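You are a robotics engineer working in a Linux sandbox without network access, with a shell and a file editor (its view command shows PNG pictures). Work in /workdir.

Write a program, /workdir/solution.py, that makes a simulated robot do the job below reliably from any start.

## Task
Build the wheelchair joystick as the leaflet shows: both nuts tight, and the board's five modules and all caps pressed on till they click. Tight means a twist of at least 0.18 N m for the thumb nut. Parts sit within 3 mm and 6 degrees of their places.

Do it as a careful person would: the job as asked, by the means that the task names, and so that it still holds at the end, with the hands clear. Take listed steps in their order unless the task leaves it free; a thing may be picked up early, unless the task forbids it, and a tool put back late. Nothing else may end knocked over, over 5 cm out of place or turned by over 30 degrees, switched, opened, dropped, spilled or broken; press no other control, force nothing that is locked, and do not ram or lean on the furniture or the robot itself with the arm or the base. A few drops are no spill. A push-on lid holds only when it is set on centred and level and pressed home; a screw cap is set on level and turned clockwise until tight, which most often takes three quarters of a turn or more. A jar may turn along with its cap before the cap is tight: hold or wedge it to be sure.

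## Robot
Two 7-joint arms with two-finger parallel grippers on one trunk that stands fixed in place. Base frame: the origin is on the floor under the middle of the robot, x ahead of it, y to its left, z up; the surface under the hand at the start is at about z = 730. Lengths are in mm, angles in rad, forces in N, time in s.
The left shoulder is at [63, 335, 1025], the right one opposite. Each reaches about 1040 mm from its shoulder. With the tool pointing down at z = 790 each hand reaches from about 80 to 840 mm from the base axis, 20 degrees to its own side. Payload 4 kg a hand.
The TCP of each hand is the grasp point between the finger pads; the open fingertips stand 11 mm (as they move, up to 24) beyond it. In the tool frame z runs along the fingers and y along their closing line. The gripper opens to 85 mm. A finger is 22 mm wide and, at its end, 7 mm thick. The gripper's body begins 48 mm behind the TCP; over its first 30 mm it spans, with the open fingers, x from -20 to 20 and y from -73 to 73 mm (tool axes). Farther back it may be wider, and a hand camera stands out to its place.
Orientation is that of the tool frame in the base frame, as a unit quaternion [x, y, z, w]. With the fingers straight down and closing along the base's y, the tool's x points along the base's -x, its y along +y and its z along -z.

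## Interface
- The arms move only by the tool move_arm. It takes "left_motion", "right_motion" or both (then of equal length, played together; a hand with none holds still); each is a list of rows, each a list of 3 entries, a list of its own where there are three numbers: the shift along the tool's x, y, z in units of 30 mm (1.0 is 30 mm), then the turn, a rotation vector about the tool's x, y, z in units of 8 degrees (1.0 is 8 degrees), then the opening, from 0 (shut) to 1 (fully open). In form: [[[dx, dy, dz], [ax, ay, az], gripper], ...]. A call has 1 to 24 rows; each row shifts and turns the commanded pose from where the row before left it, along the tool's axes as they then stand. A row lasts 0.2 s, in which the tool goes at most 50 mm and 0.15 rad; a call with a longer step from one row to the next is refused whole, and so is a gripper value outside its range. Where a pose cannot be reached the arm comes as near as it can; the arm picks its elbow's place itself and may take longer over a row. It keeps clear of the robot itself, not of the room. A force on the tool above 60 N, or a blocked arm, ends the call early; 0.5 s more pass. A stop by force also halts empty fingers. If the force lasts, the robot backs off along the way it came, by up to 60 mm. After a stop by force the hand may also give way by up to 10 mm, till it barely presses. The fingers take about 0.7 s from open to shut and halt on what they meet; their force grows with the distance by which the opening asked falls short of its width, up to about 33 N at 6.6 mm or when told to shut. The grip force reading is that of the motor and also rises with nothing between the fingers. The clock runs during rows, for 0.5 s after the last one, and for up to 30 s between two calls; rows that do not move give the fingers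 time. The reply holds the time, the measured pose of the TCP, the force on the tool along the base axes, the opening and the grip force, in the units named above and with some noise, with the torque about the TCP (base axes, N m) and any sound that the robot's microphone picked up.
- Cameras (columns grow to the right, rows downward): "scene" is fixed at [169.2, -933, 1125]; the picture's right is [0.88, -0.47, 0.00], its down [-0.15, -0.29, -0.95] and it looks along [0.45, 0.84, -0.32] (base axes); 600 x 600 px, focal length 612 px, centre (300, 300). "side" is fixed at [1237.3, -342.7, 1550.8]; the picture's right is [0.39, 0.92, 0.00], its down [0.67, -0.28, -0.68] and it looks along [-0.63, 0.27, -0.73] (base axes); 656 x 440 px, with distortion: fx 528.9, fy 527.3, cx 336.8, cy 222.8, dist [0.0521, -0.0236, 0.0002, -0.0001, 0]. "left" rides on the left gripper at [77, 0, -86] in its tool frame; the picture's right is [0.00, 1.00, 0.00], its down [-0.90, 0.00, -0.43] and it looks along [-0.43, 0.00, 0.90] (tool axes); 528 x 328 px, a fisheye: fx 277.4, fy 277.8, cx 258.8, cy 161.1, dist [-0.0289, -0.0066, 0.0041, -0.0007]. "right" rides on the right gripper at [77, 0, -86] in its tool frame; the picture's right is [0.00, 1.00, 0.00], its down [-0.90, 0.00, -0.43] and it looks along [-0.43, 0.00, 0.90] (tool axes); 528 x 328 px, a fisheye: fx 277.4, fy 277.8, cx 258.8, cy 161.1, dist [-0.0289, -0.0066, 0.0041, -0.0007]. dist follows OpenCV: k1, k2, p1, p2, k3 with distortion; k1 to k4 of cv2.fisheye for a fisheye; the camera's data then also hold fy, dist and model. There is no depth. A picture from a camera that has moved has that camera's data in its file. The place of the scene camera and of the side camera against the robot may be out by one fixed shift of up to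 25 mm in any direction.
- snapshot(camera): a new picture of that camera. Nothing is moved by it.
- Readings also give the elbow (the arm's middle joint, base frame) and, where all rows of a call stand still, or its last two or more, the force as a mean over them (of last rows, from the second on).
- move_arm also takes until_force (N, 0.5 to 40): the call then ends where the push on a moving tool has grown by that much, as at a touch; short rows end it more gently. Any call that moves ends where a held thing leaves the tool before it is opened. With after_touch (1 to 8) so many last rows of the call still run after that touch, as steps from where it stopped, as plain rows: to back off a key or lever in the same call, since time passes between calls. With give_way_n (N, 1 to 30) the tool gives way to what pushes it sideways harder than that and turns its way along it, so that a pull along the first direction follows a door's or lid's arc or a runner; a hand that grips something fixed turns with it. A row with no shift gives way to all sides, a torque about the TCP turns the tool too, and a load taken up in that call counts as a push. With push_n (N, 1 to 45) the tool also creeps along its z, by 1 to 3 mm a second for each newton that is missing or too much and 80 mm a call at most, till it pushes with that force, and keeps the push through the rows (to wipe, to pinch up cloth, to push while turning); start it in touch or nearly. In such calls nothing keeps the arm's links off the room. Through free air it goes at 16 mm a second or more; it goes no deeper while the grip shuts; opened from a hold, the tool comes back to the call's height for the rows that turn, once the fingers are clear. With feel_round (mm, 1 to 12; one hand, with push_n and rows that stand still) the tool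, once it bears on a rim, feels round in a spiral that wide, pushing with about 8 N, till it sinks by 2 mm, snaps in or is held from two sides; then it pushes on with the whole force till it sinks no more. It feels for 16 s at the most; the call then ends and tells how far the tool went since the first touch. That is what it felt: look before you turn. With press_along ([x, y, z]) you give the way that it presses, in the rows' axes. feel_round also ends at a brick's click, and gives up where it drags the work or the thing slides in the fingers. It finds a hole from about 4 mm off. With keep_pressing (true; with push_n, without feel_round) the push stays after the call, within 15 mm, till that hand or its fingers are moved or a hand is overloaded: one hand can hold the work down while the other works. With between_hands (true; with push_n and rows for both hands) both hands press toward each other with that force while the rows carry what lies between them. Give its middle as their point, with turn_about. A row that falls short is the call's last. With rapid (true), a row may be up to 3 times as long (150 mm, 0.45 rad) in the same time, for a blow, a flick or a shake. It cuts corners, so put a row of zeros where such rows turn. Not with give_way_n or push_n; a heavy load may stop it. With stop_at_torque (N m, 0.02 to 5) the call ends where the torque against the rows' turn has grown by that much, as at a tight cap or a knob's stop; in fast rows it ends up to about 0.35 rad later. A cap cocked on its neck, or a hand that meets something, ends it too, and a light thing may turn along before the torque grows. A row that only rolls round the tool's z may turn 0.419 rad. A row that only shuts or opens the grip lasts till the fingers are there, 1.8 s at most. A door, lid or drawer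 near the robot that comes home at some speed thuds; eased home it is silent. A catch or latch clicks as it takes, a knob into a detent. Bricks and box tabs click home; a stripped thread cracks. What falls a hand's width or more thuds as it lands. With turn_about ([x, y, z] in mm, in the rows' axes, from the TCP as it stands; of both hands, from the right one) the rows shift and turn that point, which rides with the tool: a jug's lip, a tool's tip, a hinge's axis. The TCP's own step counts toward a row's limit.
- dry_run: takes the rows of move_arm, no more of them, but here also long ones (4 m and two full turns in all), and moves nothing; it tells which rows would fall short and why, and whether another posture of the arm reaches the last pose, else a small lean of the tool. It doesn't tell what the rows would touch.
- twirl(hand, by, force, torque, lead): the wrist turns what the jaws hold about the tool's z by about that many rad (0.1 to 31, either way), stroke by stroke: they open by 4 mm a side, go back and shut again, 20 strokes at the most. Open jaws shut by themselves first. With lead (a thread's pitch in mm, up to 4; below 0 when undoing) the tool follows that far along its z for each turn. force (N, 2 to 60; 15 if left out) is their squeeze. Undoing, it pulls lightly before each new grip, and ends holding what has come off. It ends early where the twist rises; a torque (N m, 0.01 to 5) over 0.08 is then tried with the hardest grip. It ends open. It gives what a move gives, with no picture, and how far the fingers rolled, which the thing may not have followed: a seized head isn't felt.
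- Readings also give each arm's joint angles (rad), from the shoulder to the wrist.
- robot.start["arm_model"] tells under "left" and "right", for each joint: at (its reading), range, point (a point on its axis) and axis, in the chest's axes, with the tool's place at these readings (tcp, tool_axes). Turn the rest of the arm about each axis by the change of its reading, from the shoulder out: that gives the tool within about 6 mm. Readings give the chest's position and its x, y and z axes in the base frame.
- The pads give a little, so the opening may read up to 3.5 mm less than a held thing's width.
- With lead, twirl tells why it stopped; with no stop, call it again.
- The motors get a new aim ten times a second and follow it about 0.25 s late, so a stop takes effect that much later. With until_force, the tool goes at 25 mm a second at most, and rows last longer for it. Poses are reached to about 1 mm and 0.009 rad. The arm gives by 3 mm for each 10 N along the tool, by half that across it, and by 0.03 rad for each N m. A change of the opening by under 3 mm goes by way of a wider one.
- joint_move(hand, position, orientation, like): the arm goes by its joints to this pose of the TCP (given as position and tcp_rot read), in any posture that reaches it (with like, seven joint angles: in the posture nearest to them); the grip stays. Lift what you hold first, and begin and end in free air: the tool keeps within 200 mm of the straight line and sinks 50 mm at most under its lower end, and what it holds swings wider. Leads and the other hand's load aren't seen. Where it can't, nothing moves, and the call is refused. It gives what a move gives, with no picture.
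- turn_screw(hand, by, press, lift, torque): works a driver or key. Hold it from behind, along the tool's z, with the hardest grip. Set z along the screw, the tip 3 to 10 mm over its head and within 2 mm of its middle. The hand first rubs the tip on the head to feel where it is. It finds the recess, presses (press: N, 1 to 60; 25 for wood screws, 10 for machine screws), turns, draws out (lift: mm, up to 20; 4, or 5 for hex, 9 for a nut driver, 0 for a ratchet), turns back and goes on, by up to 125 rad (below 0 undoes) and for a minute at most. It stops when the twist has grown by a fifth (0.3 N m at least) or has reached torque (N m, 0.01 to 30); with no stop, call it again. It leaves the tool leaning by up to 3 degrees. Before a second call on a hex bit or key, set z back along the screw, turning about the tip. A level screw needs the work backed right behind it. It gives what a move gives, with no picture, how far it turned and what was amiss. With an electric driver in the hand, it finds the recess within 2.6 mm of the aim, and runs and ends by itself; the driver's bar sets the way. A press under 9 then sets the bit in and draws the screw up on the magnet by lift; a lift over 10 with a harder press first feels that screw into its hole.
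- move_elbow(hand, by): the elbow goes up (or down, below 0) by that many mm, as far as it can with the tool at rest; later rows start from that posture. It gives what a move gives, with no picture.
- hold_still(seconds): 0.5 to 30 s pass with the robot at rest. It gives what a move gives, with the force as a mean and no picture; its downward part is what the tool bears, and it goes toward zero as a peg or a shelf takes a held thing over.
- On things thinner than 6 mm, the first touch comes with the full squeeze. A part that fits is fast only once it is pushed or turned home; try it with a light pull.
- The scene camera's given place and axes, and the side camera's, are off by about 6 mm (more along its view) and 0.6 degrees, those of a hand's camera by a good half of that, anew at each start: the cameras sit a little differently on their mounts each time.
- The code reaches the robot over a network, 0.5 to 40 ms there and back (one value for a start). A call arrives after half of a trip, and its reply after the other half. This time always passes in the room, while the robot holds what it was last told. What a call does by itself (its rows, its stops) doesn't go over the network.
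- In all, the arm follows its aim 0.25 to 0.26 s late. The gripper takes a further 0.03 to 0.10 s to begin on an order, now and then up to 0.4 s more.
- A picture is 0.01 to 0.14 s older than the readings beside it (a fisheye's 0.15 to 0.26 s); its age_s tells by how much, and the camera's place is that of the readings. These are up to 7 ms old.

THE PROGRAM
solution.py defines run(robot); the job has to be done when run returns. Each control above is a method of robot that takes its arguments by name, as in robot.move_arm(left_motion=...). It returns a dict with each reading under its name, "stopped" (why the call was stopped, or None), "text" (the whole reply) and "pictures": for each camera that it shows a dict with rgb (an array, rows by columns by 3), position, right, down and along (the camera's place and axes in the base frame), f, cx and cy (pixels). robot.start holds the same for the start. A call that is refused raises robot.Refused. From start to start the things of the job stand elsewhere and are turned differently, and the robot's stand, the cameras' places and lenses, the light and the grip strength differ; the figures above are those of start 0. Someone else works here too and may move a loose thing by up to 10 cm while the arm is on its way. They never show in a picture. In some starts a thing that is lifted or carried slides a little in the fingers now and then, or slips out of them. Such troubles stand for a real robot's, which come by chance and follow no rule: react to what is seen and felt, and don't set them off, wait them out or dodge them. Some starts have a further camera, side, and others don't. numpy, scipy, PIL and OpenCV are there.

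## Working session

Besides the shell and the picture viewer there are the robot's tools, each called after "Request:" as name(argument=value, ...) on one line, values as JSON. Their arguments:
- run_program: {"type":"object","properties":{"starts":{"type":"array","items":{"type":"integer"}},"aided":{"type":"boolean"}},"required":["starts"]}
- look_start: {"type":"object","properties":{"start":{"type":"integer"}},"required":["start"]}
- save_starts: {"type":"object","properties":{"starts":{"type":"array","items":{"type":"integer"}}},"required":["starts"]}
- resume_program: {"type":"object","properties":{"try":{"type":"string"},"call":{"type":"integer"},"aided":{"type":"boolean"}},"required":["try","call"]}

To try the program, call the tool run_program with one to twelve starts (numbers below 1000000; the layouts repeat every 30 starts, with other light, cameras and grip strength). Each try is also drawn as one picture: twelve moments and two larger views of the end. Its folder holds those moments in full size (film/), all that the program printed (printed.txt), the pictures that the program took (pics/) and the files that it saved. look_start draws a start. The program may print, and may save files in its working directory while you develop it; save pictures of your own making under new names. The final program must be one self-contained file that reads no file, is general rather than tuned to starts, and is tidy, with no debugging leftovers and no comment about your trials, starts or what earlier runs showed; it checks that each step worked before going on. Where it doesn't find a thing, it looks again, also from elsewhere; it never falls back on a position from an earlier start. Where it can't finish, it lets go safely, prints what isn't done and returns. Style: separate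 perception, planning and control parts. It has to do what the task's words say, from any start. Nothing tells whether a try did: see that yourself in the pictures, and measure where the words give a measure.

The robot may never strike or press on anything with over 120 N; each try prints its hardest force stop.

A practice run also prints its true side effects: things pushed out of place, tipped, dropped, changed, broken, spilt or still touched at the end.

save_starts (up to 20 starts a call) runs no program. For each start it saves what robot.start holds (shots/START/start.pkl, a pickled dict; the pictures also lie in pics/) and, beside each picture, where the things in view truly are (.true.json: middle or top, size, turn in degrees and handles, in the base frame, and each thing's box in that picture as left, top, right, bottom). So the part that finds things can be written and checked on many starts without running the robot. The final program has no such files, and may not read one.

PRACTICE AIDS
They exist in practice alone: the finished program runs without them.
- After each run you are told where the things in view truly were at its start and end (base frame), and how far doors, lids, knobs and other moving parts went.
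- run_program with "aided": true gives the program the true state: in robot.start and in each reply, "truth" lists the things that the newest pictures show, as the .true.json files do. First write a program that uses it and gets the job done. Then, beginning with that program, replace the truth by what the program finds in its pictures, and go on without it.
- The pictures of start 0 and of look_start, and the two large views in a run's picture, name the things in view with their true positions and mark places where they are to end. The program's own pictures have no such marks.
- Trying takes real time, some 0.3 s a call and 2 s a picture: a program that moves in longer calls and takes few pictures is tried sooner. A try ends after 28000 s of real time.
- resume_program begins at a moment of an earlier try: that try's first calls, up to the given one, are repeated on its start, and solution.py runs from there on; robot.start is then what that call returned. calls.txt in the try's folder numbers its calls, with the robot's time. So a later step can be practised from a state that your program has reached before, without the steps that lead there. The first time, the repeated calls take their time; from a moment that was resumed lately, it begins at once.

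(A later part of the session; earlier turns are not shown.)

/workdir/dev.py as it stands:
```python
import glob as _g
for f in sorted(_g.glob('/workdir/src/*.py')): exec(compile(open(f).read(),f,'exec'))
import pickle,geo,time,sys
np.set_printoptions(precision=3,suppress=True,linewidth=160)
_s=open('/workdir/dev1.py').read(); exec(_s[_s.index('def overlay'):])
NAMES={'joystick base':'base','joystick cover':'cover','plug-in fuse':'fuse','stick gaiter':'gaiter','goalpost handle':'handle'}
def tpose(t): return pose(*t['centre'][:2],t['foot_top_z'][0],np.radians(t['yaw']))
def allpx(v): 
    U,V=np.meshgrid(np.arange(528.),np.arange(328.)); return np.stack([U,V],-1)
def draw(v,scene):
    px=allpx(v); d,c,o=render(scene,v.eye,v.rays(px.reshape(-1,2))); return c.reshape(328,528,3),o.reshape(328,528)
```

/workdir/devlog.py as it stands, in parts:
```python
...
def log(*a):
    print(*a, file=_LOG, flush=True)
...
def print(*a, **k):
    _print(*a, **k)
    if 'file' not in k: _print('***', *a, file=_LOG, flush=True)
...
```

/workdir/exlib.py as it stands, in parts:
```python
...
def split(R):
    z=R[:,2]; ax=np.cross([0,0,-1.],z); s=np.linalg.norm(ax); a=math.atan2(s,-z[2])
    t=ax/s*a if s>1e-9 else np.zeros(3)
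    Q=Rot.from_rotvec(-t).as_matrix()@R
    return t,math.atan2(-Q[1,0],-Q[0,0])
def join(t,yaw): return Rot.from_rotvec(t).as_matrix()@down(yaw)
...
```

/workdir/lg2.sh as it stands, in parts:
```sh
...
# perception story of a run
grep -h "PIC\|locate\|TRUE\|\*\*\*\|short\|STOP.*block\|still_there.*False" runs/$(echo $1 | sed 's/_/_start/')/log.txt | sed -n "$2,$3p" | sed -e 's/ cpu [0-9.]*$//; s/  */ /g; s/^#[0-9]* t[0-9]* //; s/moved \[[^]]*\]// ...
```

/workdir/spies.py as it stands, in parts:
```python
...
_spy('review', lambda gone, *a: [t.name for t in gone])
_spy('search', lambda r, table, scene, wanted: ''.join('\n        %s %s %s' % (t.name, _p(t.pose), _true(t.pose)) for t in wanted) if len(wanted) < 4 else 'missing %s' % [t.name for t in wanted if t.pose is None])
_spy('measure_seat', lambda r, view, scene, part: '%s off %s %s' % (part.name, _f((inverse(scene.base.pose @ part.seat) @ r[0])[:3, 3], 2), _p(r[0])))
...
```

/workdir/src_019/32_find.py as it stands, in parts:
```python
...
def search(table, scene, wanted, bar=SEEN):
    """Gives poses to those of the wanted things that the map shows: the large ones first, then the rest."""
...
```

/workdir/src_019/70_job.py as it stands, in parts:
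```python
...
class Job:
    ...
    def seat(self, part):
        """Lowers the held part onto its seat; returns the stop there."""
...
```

```bash
cd /workdir && show(){ n=$(grep -n "$2" runs/019_start$1/log.txt | head -1 | cut -d: -f1); sed -n $((n-$3)),$((n+$4))p runs/019_start$1/log.txt | sed 's/<genexpr>//; s/ cpu [0-9.]*$//' | cut -c1-170; }; show 62 slipped 3 200 | grep -v "overview\|look_round.travel" | head -75
```

```text
#99 t232 l pick.set_opening. r2  p[545.3 196.6 772.0] e[-1.2 -0.2 0.9] y-1.50 w29.3 F[-0.1 0.1 0.2] Tz-0.02  
#100 t234 l pick.move. r3  p[545.1 197.5 793.5] e[-0.2 0.9 -0.5] y-1.50 w29.3 F[0.7 0.1 0.0] Tz0.00  
#101 t236 l set_down.travel.move. r14  p[547.9 -11.1 798.2] y-1.50 w0.2 F[-0.2 -1.3 -0.2] Tz0.03 STOP stopped in row 10 (left hand): the held thing left the tool; the com
*** Setback: the circuit board slipped out of the fingers.
#102 t237 l recover.set_opening. r1  p[548.7 -7.5 797.9] y-1.50 w7.8 F[0.0 0.1 0.0] Tz-0.01  
#103 t239 l recover.withdraw.move. r5  p[547.9 -6.9 827.6] e[-0.8 0.8 -0.3] y-1.50 w7.8 F[-0.2 0.0 0.3] Tz0.02  
#106 t242 PIC 26 left seek.look_round.look
   > search logerr TypeError('<lambda>() takes 4 positional arguments but 5 were given')
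   > plan_transfer circuit board right cost 3.7 open 34.2 
#107 t250 l pick.use.park.travel.move. r17  p[402.9 521.5 981.1] e[2.9 1.5 1.1] y2.20 w84.9 F[0.4 -0.5 -0.4] Tz0.01  
#108 t251 r pick.travel.move. r1  p[397.1 -521.3 975.9] e[0.0 -0.1 0.1] y-2.20 w38.3 F[-0.3 0.4 -0.1] Tz0.01  
#109 t255 r pick.travel.move. r18  p[544.0 11.9 815.5] e[0.3 -1.4 -1.6] y-1.43 w34.2 F[0.1 0.1 -0.9] Tz-0.04  
#110 t255 PIC 27 right pick.look
   > locate circuit board [545.4 6.4 730.0] yaw -83.6 lean 0.0 moved [0.8 0.0] 
   > review []
   > plan_transfer circuit board right cost 5.5 open 34.2 
#111 t262 r pick.travel.move. r24  p[545.5 15.8 777.3] e[0.8 2.4 2.2] y1.68 w34.2 F[-0.4 0.7 -0.3] Tz0.02  
#112 t263 r pick.travel.move. r3  p[545.7 15.9 775.0] e[1.0 2.5 -0.1] y1.68 w34.2 F[-0.2 -0.0 -0.0] Tz-0.01  
#113 t264 r pick.advance. r4 until_force=4 p[543.8 12.1 759.9] e[-0.9 -1.3 -0.2] y1.68 w34.2 F[0.8 -0.3 -0.6] Tz0.01  
#114 t265 r pick.move. r4  p[544.6 13.9 757.5] e[-0.1 0.5 0.4] y1.68 w34.2 F[0.3 0.3 0.2] Tz0.00  
#115 t265 PIC 28 right pick.look
   > still_there circuit board True score 0.94 off [-0.5 0.3]
#116 t267 r pick.set_opening. r2  p[544.6 14.0 757.9] e[-0.1 0.6 0.8] y1.68 w29.7 F[0.1 -0.3 0.2] Tz-0.01  
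#117 t268 r pick.move. r2  p[543.2 14.0 780.4] e[-1.4 0.0 0.5] y1.68 w29.7 F[-0.2 0.2 -0.5] Tz-0.02  
#118 t271 r fit.seat.aim.travel.move. r11  p[554.0 -138.3 816.8] e[2.7 0.7 -1.4] y1.52 w29.7 F[0.2 -0.1 0.2] Tz0.02  
#119 t271 PIC 29 right fit.seat.aim.look
   > locate base [649.7 -119.2 730.0] yaw -93.2 lean 0.0 moved [0.2 0.7] 
   > measure_seat circuit board off [0.00 0.00 0.00] [647.9 -151.1 748.2] yaw -93.2 lean 0.0
#120 t274 r fit.seat.travel.move. r9  p[648.5 -143.1 842.6] e[0.2 0.5 1.0] y1.52 w29.7 F[0.2 0.0 -0.1] Tz-0.02  
#121 t275 r fit.seat.advance. r4 until_force=4 p[648.3 -145.0 825.7] e[-0.0 -1.4 0.6] y1.52 w29.7 F[0.1 0.1 -0.5] Tz0.01  
#122 t276 r fit.seat.settle.move. r3  p[648.3 -142.8 824.4] e[-0.0 0.8 -0.7] y1.51 w29.7 F[0.0 0.1 -0.1] Tz0.01  
#123 t278 r fit.seat.settle.move. r3  p[648.2 -144.3 825.7] e[-0.1 -0.7 0.6] y1.51 w29.7 F[0.1 -0.1 -0.3] Tz-0.01  
#124 t280 r fit.seat.lower.advance. r19 until_force=2.5 p[647.9 -144.5 812.3] y1.51 w0.2 F[0.1 -0.9 -0.7] Tz-0.05 STOP stopped in row 8 (right hand): the held thing left 
*** Setback: the circuit board slipped out of the fingers.
#125 t281 r recover.set_opening. r1  p[647.8 -144.6 811.9] y1.51 w8.0 F[-0.1 0.1 -0.0] Tz0.01  
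#126 t282 r recover.withdraw.move. r5  p[646.9 -142.7 842.3] e[-0.9 1.8 0.4] y1.51 w8.0 F[-0.1 -0.1 0.0] Tz0.01  
#129 t285 PIC 30 right seek.look_round.look
   > search logerr TypeError('<lambda>() takes 4 positional arguments but 5 were given')
#131 t295 PIC 31 right seek.look_round.look
   > search logerr TypeError('<lambda>() takes 4 positional arguments but 5 were given')
#132 t304 r seek.park.travel.move. r13  p[398.1 -518.8 982.6] e[-1.9 1.2 2.6] y-2.20 w85.3 F[0.6 -0.9 0.1] Tz-0.02  
   > search 
        circuit board None 
#145 t354 r look_round.use.park.travel.move. r16  p[401.2 -518.7 979.9] e[1.2 1.3 -0.1] y-2.20 w85.3 F[-0.7 0.3 0.5] Tz-0.01  
#147 t356 PIC 38 left seek..look_round.look
   > search logerr TypeError('<lambda>() takes 4 positional arguments but 5 were given')
#149 t364 PIC 39 left seek..look_round.look
   > search logerr TypeError('<lambda>() takes 4 positional arguments but 5 were given')
#151 t371 PIC 40 left seek..look_round.look
   > search logerr TypeError('<lambda>() takes 4 positional arguments but 5 were given')
#153 t380 PIC 41 left seek..look_round.look
   > search logerr TypeError('<lambda>() takes 4 positional arguments but 5 were given')
#154 t390 l look_round.use.park.travel.move. r22  p[402.3 522.6 980.3] e[2.3 2.6 0.3] y2.20 w84.9 F[0.8 0.5 0.1] Tz0.02  
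#156 t393 PIC 42 right seek..look_round.look
   > search logerr TypeError('<lambda>() takes 4 positional arguments but 5 were given')
#158 t401 PIC 43 right seek..look_round.look
   > search logerr TypeError('<lambda>() takes 4 positional arguments but 5 were given')
#159 t408 r look_round.use.park.travel.move. r17  p[400.5 -520.2 981.1] e[0.5 -0.2 1.1] y-2.20 w85.3 F[1.0 -0.7 0.2] Tz0.02  
#161 t411 PIC 44 left seek..look_round.look
   > search logerr TypeError('<lambda>() takes 4 positional arguments but 5 were given')
#163 t419 PIC 45 left seek..look_round.look
   > search logerr TypeError('<lambda>() takes 4 positional arguments but 5 were given')
#165 t425 PIC 46 left seek..look_round.look
   > search logerr TypeError('<lambda>() takes 4 positional arguments but 5 were given')
#167 t434 PIC 47 left seek..look_round.look
   > search logerr TypeError('<lambda>() takes 4 positional arguments but 5 were given')
#169 t442 PIC 48 left seek..look_round.look
   > search logerr TypeError('<lambda>() takes 4 positional arguments but 5 were given')
#171 t450 PIC 49 left seek..look_round.look
   > search logerr TypeError('<lambda>() takes 4 positional arguments but 5 were given')
#173 t457 PIC 50 left seek..look_round.look
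   > search logerr TypeError('<lambda>() takes 4 positional arguments but 5 were given')
   > plan_transfer circuit board right cost 4.7 open 43.2 ferry to [515 -110]
#174 t468 l pick.use.park.travel.move. r22  p[399.3 520.9 978.2] e[-0.7 0.9 -1.8] y2.20 w84.9 F[0.6 -0.1 -1.3] Tz0.01  
#175 t469 r pick.travel.move. r1  p[400.7 -519.9 981.1] e[-0.1 0.0 0.0] y-2.20 w85.3 F[-0.1 -0.1 -0.1] Tz0.01  
```

```bash
cd /workdir && export OMP_NUM_THREADS=1 OPENBLAS_NUM_THREADS=1; sed -i 's/lambda r, table, scene, wanted:/lambda r, table, scene, wanted, *a:/' spies.py; python3 rv.py 019_87:25,26 019_62:30 019_66:81,82,83,84,88,89; n=$(grep -n "gaiter shifted" runs/019_start66/log.txt | head -1 | cut -d: -f1); sed -n $((n-32)),$((n-6))p runs/019_start66/log.txt | sed 's/<genexpr>//; s/ cpu [0-9.]*$//' | cut -c1-190;  grep -A14 "fell short" runs/019_start62/log.txt | head -34 | sed 's/<genexpr>//; s/ cpu [0-9.]*$//' | cut -c1-250
```

```text
#488 t1002 r fit.withdraw.move. r6  p[501.8 -239.3 863.0] e[-1.0 0.2 -1.5] y1.15 w22.3 F[-0.1 -0.2 0.6] Tz-0.02  
#489 t1002 PIC 81 right fit.look
   > locate base [512.4 -169.7 730.0] yaw -83.4 lean 0.0 moved [-0.1 0.2] 
   > measure_fitted yellow cap [-0.3 -0.1 0.0] yaw 0.0 lean 0.0
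*** Fitted the yellow cap.
   > plan_transfer gaiter right cost 0.0 open 48.9 
#490 t1005 r pick.travel.move. r1  p[501.7 -239.3 862.9] e[-0.1 0.0 -0.1] y1.15 w22.3 F[-0.1 0.3 0.3] Tz0.00  
#491 t1011 r pick.travel.move. r24  p[416.0 -272.5 852.6] y-1.84 w49.4 F[-0.3 0.0 0.2] Tz-0.03  
#492 t1012 r pick.travel.move. r6  p[408.2 -275.4 818.9] e[0.5 -1.2 1.0] y-1.56 w49.4 F[0.5 0.1 -0.5] Tz0.02  
#493 t1012 PIC 82 right pick.look
   > locate gaiter [407.8 -273.6 730.0] yaw 0.1 lean 0.0 moved [0.1 0.5] 
   > review []
   > plan_transfer gaiter right cost 0.0 open 48.9 
#494 t1020 r pick.travel.move. r23  p[408.4 -273.3 789.3] e[0.6 0.3 1.4] y2.10 w49.4 F[-0.2 -0.2 0.5] Tz0.01  
#495 t1021 r pick.advance. r6 until_force=4 p[407.6 -273.3 760.7] e[-0.2 0.3 -0.2] y2.09 w49.4 F[-0.4 -0.3 0.2] Tz0.03  
#496 t1023 r pick.move. r4  p[407.5 -273.2 758.8] e[-0.3 0.4 0.9] y2.09 w49.4 F[0.1 -0.1 -0.1] Tz0.03  
#497 t1023 PIC 83 right pick.look
   > still_there gaiter True score 0.98 off [-0.1 -0.4]
#498 t1024 r pick.set_opening. r2  p[407.4 -273.3 758.8] e[-0.4 0.3 0.9] y2.09 w34.2 F[-0.2 -0.0 0.1] Tz0.02  
#499 t1025 r pick.move. r2  p[408.3 -274.0 782.1] e[0.9 -0.7 1.3] y2.09 w34.2 F[0.5 0.3 -0.3] Tz0.00  
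#500 t1030 r fit.seat.aim.travel.move. r16  p[473.5 -87.5 882.5] e[1.0 0.9 -1.7] y2.47 w34.2 F[0.1 0.2 0.1] Tz0.03  
#501 t1030 PIC 84 right fit.seat.aim.look
   > locate base [512.9 -169.8 730.0] yaw -83.8 lean 0.0 moved [0.5 -0.1] 
   > measure_seat gaiter off [0.04 0.07 -0.00] [507.0 -115.1 777.6] yaw -83.8 lean 0.2
#502 t1033 r fit.seat.travel.move. r6  p[508.0 -115.4 886.2] e[1.0 -0.4 -0.8] y2.47 w34.2 F[0.3 -0.0 -0.3] Tz-0.01  
#503 t1034 r fit.seat.advance. r3 until_force=4 p[505.2 -114.7 872.4] e[-1.8 0.2 -0.0] y2.46 w34.2 F[1.3 -0.9 0.1] Tz-0.03  
#504 t1035 r fit.seat.settle.move. r3  p[506.5 -114.6 873.1] e[-0.5 0.3 0.7] y2.46 w34.2 F[0.1 0.0 -0.2] Tz0.04  
*** Setback: the right arm fell short.
#233 t675 r recover.set_opening. r1  p[198.8 270.4 846.5] y-1.60 w51.6 F[0.0 0.2 -0.1] Tz0.01  
#234 t676 r recover.withdraw.move. r5  p[199.0 270.1 847.7] y-1.60 w51.6 F[0.2 0.1 0.5] Tz0.02  right hand out of reach, approached as far as the arm can: row 1 (row 1: the arm would meet the other arm; short by 15.0 mm and 0.0 rad)
*** Setback: the right arm fell short.
#235 t676 r recover.set_opening. r1  p[199.0 270.1 847.6] y-1.60 w51.6 F[0.3 0.0 -0.1] Tz-0.02  
#236 t677 r recover.withdraw.move. r5  p[198.9 270.1 847.6] y-1.60 w51.6 F[-0.2 0.9 -0.8] Tz0.02  right hand out of reach, approached as far as the arm can: row 1 (row 1: the arm would meet the other arm; short by 14.0 mm and 0.0 rad)
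*** Setback: the right arm fell short.
#237 t678 r recover.set_opening. r1  p[199.0 270.1 847.6] y-1.60 w51.6 F[0.1 0.3 -0.2] Tz0.03  
#238 t678 r recover.withdraw.move. r5  p[198.9 270.1 847.6] y-1.60 w51.6 F[-0.2 0.0 -0.5] Tz0.04  right hand out of reach, approached as far as the arm can: row 1 (row 1: the arm would meet the other arm; short by 14.0 mm and 0.0 rad)
*** Setback: the right arm fell short.
#239 t679 r recover.set_opening. r1  p[199.0 270.1 847.6] y-1.60 w51.6 F[0.1 -0.3 -0.0] Tz-0.02  
#240 t680 r recover.withdraw.move. r5  p[198.9 270.1 847.6] y-1.60 w51.6 F[-0.3 -0.4 0.1] Tz-0.01  right hand out of reach, approached as far as the arm can: row 1 (row 1: the arm would meet the other arm; short by 15.0 mm and 0.0 rad)
*** Setback: the right arm fell short.
#241 t681 r recover.set_opening. r1  p[199.0 270.1 847.6] y-1.60 w51.6 F[0.2 0.1 0.1] Tz0.03  
#242 t682 r recover.withdraw.move. r5  p[199.0 270.1 847.6] y-1.60 w51.6 F[0.2 -0.1 0.1] Tz0.00  right hand out of reach, approached as far as the arm can: row 1 (row 1: the arm would meet the other arm; short by 14.0 mm and 0.0 rad)
*** Setback: the right arm fell short.
#243 t682 r recover.set_opening. r1  p[198.9 270.1 847.6] y-1.60 w51.6 F[0.2 0.0 0.2] Tz0.03  
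#244 t683 r recover.withdraw.move. r5  p[199.0 270.1 847.6] y-1.60 w51.6 F[0.0 -0.3 0.3] Tz0.01  right hand out of reach, approached as far as the arm can: row 1 (row 1: the arm would meet the other arm; short by 14.0 mm and 0.0 rad)
*** Setback: the right arm fell short.
#245 t684 r recover.set_opening. r1  p[198.9 270.1 847.6] y-1.60 w51.6 F[0.3 0.1 0.3] Tz-0.02  
#246 t684 r recover.withdraw.move. r5  p[198.9 270.1 847.6] y-1.60 w51.6 F[0.3 0.3 0.0] Tz-0.02  right hand out of reach, approached as far as the arm can: row 1 (row 1: the arm would meet the other arm; short by 15.0 mm and 0.0 rad)
*** Setback: the right arm fell short.
#247 t685 r recover.set_opening. r1  p[199.0 270.1 847.6] y-1.60 w51.6 F[0.1 -0.3 -0.1] Tz-0.01  
#248 t686 r recover.withdraw.move. r5  p[198.9 270.1 847.6] y-1.60 w51.6 F[-0.2 -0.3 -0.1] Tz0.01  right hand out of reach, approached as far as the arm can: row 1 (row 1: the arm would meet the other arm; short by 15.0 mm and 0.0 rad)
*** Setback: the right arm fell short.
*** Stopped: the circuit board could not be fitted. Not fitted: circuit board, buzzer, fuse, radio module, display, relay, cover, first thumb nut, second thumb nut, blue cap, red cap, green cap, yellow cap, gaiter, gaiter ring, handle, handle cap.
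#249 t687 r leave.park.travel.unwind. r24  p[199.0 270.1 847.6] y-1.60 w51.6 F[-1.3 0.6 0.5] Tz-0.01  right hand out of reach, approached as far as the arm can: row 1 (row 1: the arm would meet the other arm; short by 33.0 mm and 0.0 rad)
#250 t687 r leave.park.travel.unwind. r1  p[206.5 230.6 849.0] y-1.60 w51.6 F[0.5 0.2 0.3] Tz0.01  
#251 t692 r leave.park.travel.unwind r0 hand=right position=[400.0, -520.0, 980.0] like=[-0.8, 0.35, -0.4, 1.8, 0.1, 1.15, 1.3] orientation=[0.8912073600614353, 0.4535961214255773, 0.0, 0.0] p[399.6 -519.8 980.0] e[-0.4 0.2 0.0] y-2.20 w51.6 F[-0.4 0
#252 t694 r leave.park.travel.move. r3  p[399.8 -519.7 980.0] e[-0.2 0.3 0.0] y-2.20 w51.6 F[0.0 -0.2 0.2] Tz0.02  
*** time 694 calls 252 pics 73
```

View /workdir/tmp/a.png

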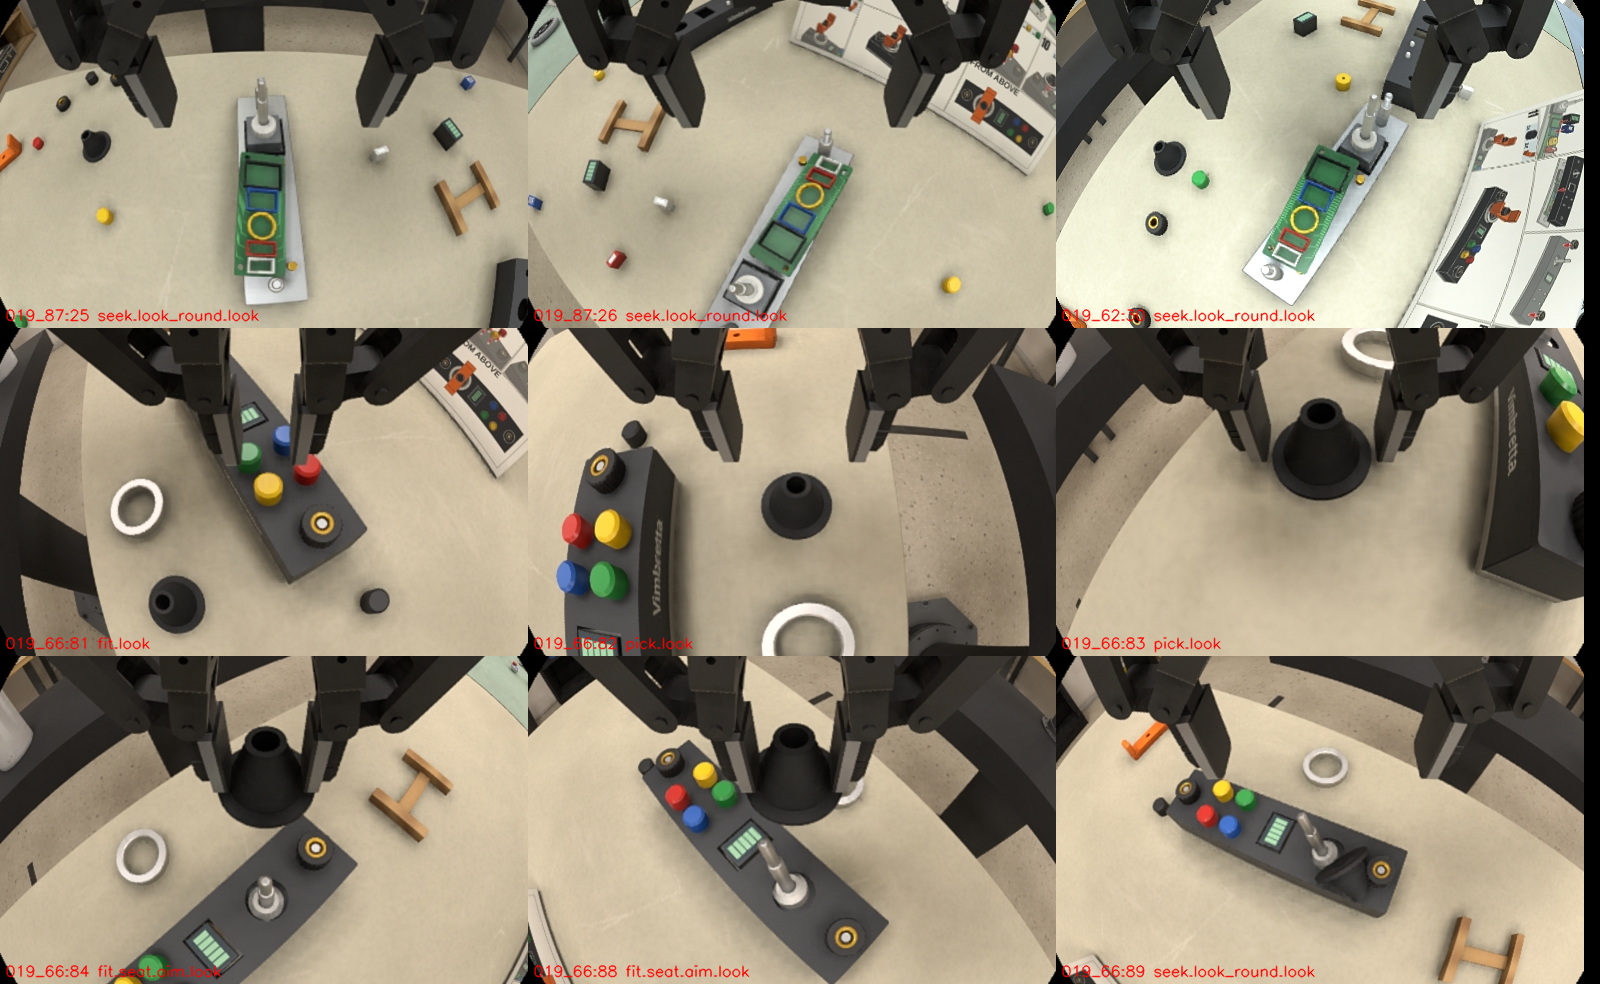

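```bash
cd /workdir
cat > t47.py <<'E'
import glob,re,collections
st=collections.defaultdict(list)
for f in sorted(glob.glob('runs/01[6-9]*/log.txt')):
    L=open(f).read().splitlines(); cur=None
    for i,l in enumerate(L):
        m=re.search(r'measure_seat (.*) off \[[^\]]*\] \[([^\]]*)\]',l)
        if m: cur=m.group(1); seat=list(map(float,m.group(2).split())); seq=[]; st[cur].append(seq); seq.append(f[5:-8].replace('_start','_'))
        m=re.search(r'fit\.seat\.lower\.(\w+).* p\[([^\]]*)\]',l)
        if m and cur: p=list(map(float,m.group(2).split())); seq.append((m.group(1)[:4],round(p[0]-seat[0],1),round(p[1]-seat[1],1),round(p[2]-seat[2],1)))
for k,v in st.items():
    bad=[s for s in v if any(x[0] in('feel','wigg') for x in s[1:])]
    print(k,len(v),'feel/wiggle:',len(bad),' pushes',sum(any(x[0]=='push' for x in s[1:]) for s in v))
    if k in('centring cone','gaiter','gaiter ring','handle','handle cap','cover','circuit board','stick unit'):
        for s in bad[:7]: print('    ',s[0],' '.join('%s(%s,%s,%s)'%x for x in s[1:]))
E
python3 t47.py
```

```text
stick unit 24 feel/wiggle: 1  pushes 5
     016_14 adva(-0.5,-1.3,65.2) push(-0.9,-0.5,64.9) wigg(0.8,-0.6,64.9) feel(0.3,0.9,56.0)
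centring cone 24 feel/wiggle: 0  pushes 1
circuit board 24 feel/wiggle: 2  pushes 7
     018_63 adva(-0.2,6.5,33.4) push(-0.1,6.2,33.0) wigg(0.0,6.2,26.8)
     018_78 adva(-1.0,-6.3,33.8) push(-1.0,-6.4,30.1) wigg(-0.3,-5.9,26.3)
buzzer 22 feel/wiggle: 0  pushes 13
fuse 21 feel/wiggle: 0  pushes 5
radio module 21 feel/wiggle: 0  pushes 5
display 21 feel/wiggle: 0  pushes 10
relay 21 feel/wiggle: 0  pushes 10
cover 22 feel/wiggle: 6  pushes 8
     018_62 adva(0.9,-6.8,77.3) adva(0.6,-6.1,51.9) push(0.7,-6.6,50.4) wigg(2.0,-5.3,45.3) feel(-1.8,-6.0,35.6)
     018_78 adva(1.0,4.2,76.4) adva(0.9,4.9,52.9) push(0.8,4.9,52.9) wigg(1.8,5.4,45.8) feel(0.0,7.3,36.5)
     018_82 adva(-0.6,-5.4,77.2) adva(0.9,-5.3,52.9) push(0.4,-5.5,53.0) wigg(1.3,-5.4,52.8) feel(0.3,-8.7,36.1)
     019_64 adva(2.9,6.5,77.0) adva(3.2,6.3,54.1) push(3.5,6.0,53.4) wigg(4.8,5.0,53.5) feel(1.0,3.1,36.6)
     019_76 adva(-5.4,0.3,77.5) adva(-5.8,0.4,52.4) push(-5.2,0.6,52.4) wigg(-5.3,0.6,36.1)
     019_80 adva(4.3,2.1,77.0) adva(4.6,2.0,52.6) push(4.3,1.6,51.3) wigg(4.3,1.2,35.8)
first thumb nut 22 feel/wiggle: 9  pushes 16
second thumb nut 22 feel/wiggle: 9  pushes 12
blue cap 21 feel/wiggle: 0  pushes 21
red cap 21 feel/wiggle: 0  pushes 21
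green cap 21 feel/wiggle: 0  pushes 21
yellow cap 23 feel/wiggle: 0  pushes 23
gaiter 21 feel/wiggle: 2  pushes 5
     019_66 adva(1.1,-0.2,60.2) push(0.9,0.3,59.5) feel(2.2,-5.2,31.2)
     019_66 adva(1.8,0.3,86.4) push(2.2,0.6,85.6) feel(1.7,-0.6,74.5)
gaiter ring 19 feel/wiggle: 0  pushes 0
handle 19 feel/wiggle: 0  pushes 0
handle cap 18 feel/wiggle: 0  pushes 18
```

```bash
cd /workdir && cat src/10_shape.py | sed -n 1,160p
```

```text
# ======================================================================================
# Shapes: boxes and turned profiles, in a frame at the middle of each thing's foot
# ======================================================================================

def hit_boxes(boxes, eye, rays):
    """Distance (nan for a miss) and normal where each ray meets its box."""
    t = ((boxes - eye) / rays[:, None]).T
    near, far = np.minimum(t[:, 0], t[:, 1]), np.maximum(t[:, 0], t[:, 1])
    enter = np.maximum(np.maximum(near[0], near[1]), near[2])
    leave = np.minimum(np.minimum(far[0], far[1]), far[2])
    return np.where(enter < leave, enter, np.nan), (near == enter).T


def hit_rings(rings, eye, rays):
    """Distance (nan for a miss) and normal where each ray meets its slice of a cone."""
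    (x, y, r0, z0, r1, z1), (dx, dy, dz) = rings.T, rays.T
    z1 = np.where(z0 == z1, z0 + np.abs(r1 - r0) / 500, z1)
    ex, ey, slope = eye[0] - x, eye[1] - y, (r1 - r0) / (z1 - z0)
    r = r0 + slope * (eye[2] - z0)
    a, b = dx * dx + dy * dy - (slope * dz) ** 2 + 1e-12, ex * dx + ey * dy - r * slope * dz
    square = b * b - a * (ex * ex + ey * ey - r * r)
    roots = (np.array([[-1.0], [1.0]]) * np.sqrt(np.where(square > 0, square, np.nan)) - b) / a
    heights = eye[2] + roots * dz
    t = np.fmin(*np.where((heights - z0) * (heights - z1) <= 0, roots, np.nan))
    return t, np.column_stack([ex + t * dx, ey + t * dy, -slope * (r + slope * t * dz)])


class Shape:
    """A rigid thing as coloured boxes and rings, which can be ray traced and has edges."""

    def __init__(self, spacing=1.6):
        self.spacing = spacing
        self.blocks, self.slices, self.lines, self.circles = [], [], [], []

    def block(self, x, y, z, colour):
        """A box without edges of its own; x, y and z are pairs of limits."""
        self.blocks.append((np.array([x, y, z], float).T, colour))
        return self

    def outline(self, x, y, z):
        corners = np.array([(x[0], y[0], z), (x[1], y[0], z), (x[1], y[1], z), (x[0], y[1], z)], float)
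        self.lines += [corners[[i - 1, i]] for i in range(4)]
        return self

    def cage(self, x, y, z):
        self.lines += [np.array([(a, b, z[0]), (a, b, z[1])], float) for a in x for b in y]
        return self.outline(x, y, z[0]).outline(x, y, z[1])

    def box(self, x, y, z, colour):
        return self.block(x, y, z, colour).cage(x, y, z)

    def label(self, x, y, z, colour):
        return self.block(x, y, (z - 0.1, z + 0.05), colour).outline(x, y, z + 0.05)

    def frame(self, x, y, z, wall, colour):
        """Four walls round the opening x by y, with a lead-in at the top."""
        xo, yo = (x[0] - wall, x[1] + wall), (y[0] - wall, y[1] + wall)
        throat = z[1] - 1.5
        for thick, zs in ((wall, (z[0], throat)), (wall / 3, (throat, z[1]))):
            for side in (0, 1):
                inward = thick if side == 0 else -thick
                self.block(sorted((xo[side], xo[side] + inward)), yo, zs, colour)
                self.block(xo, sorted((yo[side], yo[side] + inward)), zs, colour)
        return self.cage(xo, yo, z).outline(x, y, z[0]).outline(x, y, throat)

    def turned(self, x, y, profile, colour):
        """A surface round the vertical through (x, y); the profile lists (radius, height)."""
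        self.slices += [(np.array([x, y, *a, *b], float), colour) for a, b in zip(profile, profile[1:])]
        self.circles += [np.array([x, y, z, r], float) for r, z in profile if r > 0]
        return self

    def spot(self, x, y, radius, z, colour):
        return self.turned(x, y, [(radius, z + 0.08), (0, z + 0.08)], colour)

    def joined(self, other, shift):
        """A new shape of this one and the other, shifted."""
        both, (x, y, z) = Shape(self.spacing), shift
        both.blocks = self.blocks + [(box + shift, colour) for box, colour in other.blocks]
        both.slices = self.slices + [(ring + (x, y, 0, z, 0, z), colour) for ring, colour in other.slices]
        both.lines = self.lines + [line + shift for line in other.lines]
        both.circles = self.circles + [circle + (x, y, z, 0) for circle in other.circles]
        return both.finish()

    def finish(self):
        self.boxes = np.array([box for box, _ in self.blocks]).reshape(-1, 2, 3)
        self.rings = np.array([ring for ring, _ in self.slices]).reshape(-1, 6)
        self.colours = np.array([colour for _, colour in self.blocks + self.slices], float)
        x, y, r0, z0, r1, z1 = self.rings.T
        outer = np.maximum(r0, r1)
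        self.centres = np.vstack([self.boxes.mean(1), np.c_[x, y, (z0 + z1) / 2]])
        self.halves = np.vstack([(self.boxes[:, 1] - self.boxes[:, 0]) / 2, np.c_[outer, 0 * x, abs(z1 - z0) / 2]])
        points, tangents = [], []
        for a, b in self.lines:
            count = int(np.clip(np.linalg.norm(b - a) / self.spacing, 2, 60))
            points.append(a + np.outer((np.arange(count) + 0.5) / count, b - a))
            tangents.append(np.tile(unit(b - a), (count, 1)))
        for x, y, z, r in self.circles:
            angles = np.linspace(0, 2 * math.pi, int(np.clip(6.3 * r / self.spacing, 10, 60)), False)
            c, s = np.cos(angles), np.sin(angles)
            points.append(np.c_[x + r * c, y + r * s, np.full_like(c, z)])
            tangents.append(np.c_[-s, c, 0 * c])
        self.points, self.tangents = np.vstack(points), np.vstack(tangents)
        self.low, self.high = self.points.min(0), self.points.max(0)
        self.corners = np.array(list(itertools.product(*zip(self.low, self.high))))
        self.middle = (self.low + self.high) / 2
        self.radius = np.linalg.norm(self.points - self.middle, axis=1).max() + 1
        return self

    def edges(self, eye):
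        """Points and directions of the creases and of the outlines as seen from eye."""
        points, tangents = [self.points], [self.tangents]
        for x, y, r0, z0, r1, z1 in self.rings:
            if abs(z1 - z0) < 3.5:
                continue
            away = math.hypot(eye[0] - x, eye[1] - y)
            cosine = (r0 + (r1 - r0) * (eye[2] - z0) / (z1 - z0)) / max(away, 1e-6)
            if abs(cosine) > 0.97:
                continue
            share = np.linspace(0, 1, int(np.clip(abs(z1 - z0) / self.spacing, 2, 20)) + 2)[1:-1]
            for side in (-1, 1):
                angle = math.atan2(eye[1] - y, eye[0] - x) + side * math.acos(cosine)
                a, b = (np.array([x + r * math.cos(angle), y + r * math.sin(angle), z])
                        for r, z in ((r0, z0), (r1, z1)))
                points.append(a + np.outer(share, b - a))
                tangents.append(np.tile(unit(b - a), (len(share), 1)))
        return np.vstack(points), np.vstack(tangents)

    def trace(self, eye, rays):
        """The rays from eye that meet the shape, with the distance, colour and normal of the first hit."""
        towards = self.centres - eye
        piece, ray = np.nonzero((towards @ rays.T) ** 2 > (towards ** 2 - self.halves ** 2).sum(1)[:, None])
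        along, count = rays[ray] + 1e-12, np.searchsorted(piece, len(self.boxes))
        distance, normal = map(np.concatenate, zip(
            hit_boxes(self.boxes[piece[:count]], eye, along[:count]),
            hit_rings(self.rings[piece[count:] - len(self.boxes)], eye, along[count:])))
        depth = np.full(len(rays), np.inf)
        hits = np.flatnonzero(distance > 0)
        np.minimum.at(depth, ray[hits], distance[hits])
        first = hits[distance[hits] == depth[ray[hits]]]
        facing = -np.sign((normal[first] * along[first]).sum(1, keepdims=True))
        return ray[first], distance[first], self.colours[piece[first]], unit(normal[first]) * facing

    def distance(self, points, most):
        """How near the nearest of the points comes to the shape, up to most; rings count as solid."""
        points = points[((points > self.low - most) & (points < self.high + most)).all(1)]
        if not len(points):
            return most
        x, y, z = np.abs(points.T[:, None] - self.centres.T[:, :, None])
        rings = slice(len(self.boxes), None)
        x[rings], y[rings] = np.hypot(x[rings], y[rings]), 0
        outside = sum(np.maximum(d - half[:, None], 0) ** 2 for d, half in zip((x, y, z), self.halves.T))
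        return min(most, math.sqrt(outside.min()))


def gap(a, at_a, b, at_b, most):
    """The distance between two shapes at their poses, up to most; zero if they meet."""
    a_in_b = inverse(at_b) @ at_a
    if np.linalg.norm(np.maximum(np.abs(apply(a_in_b, a.middle) - b.middle) - b.high + b.middle, 0)) > a.radius + most:
        return most
    return min(b.distance(apply(a_in_b, a.points), most), a.distance(apply(inverse(a_in_b), b.points), most))
```

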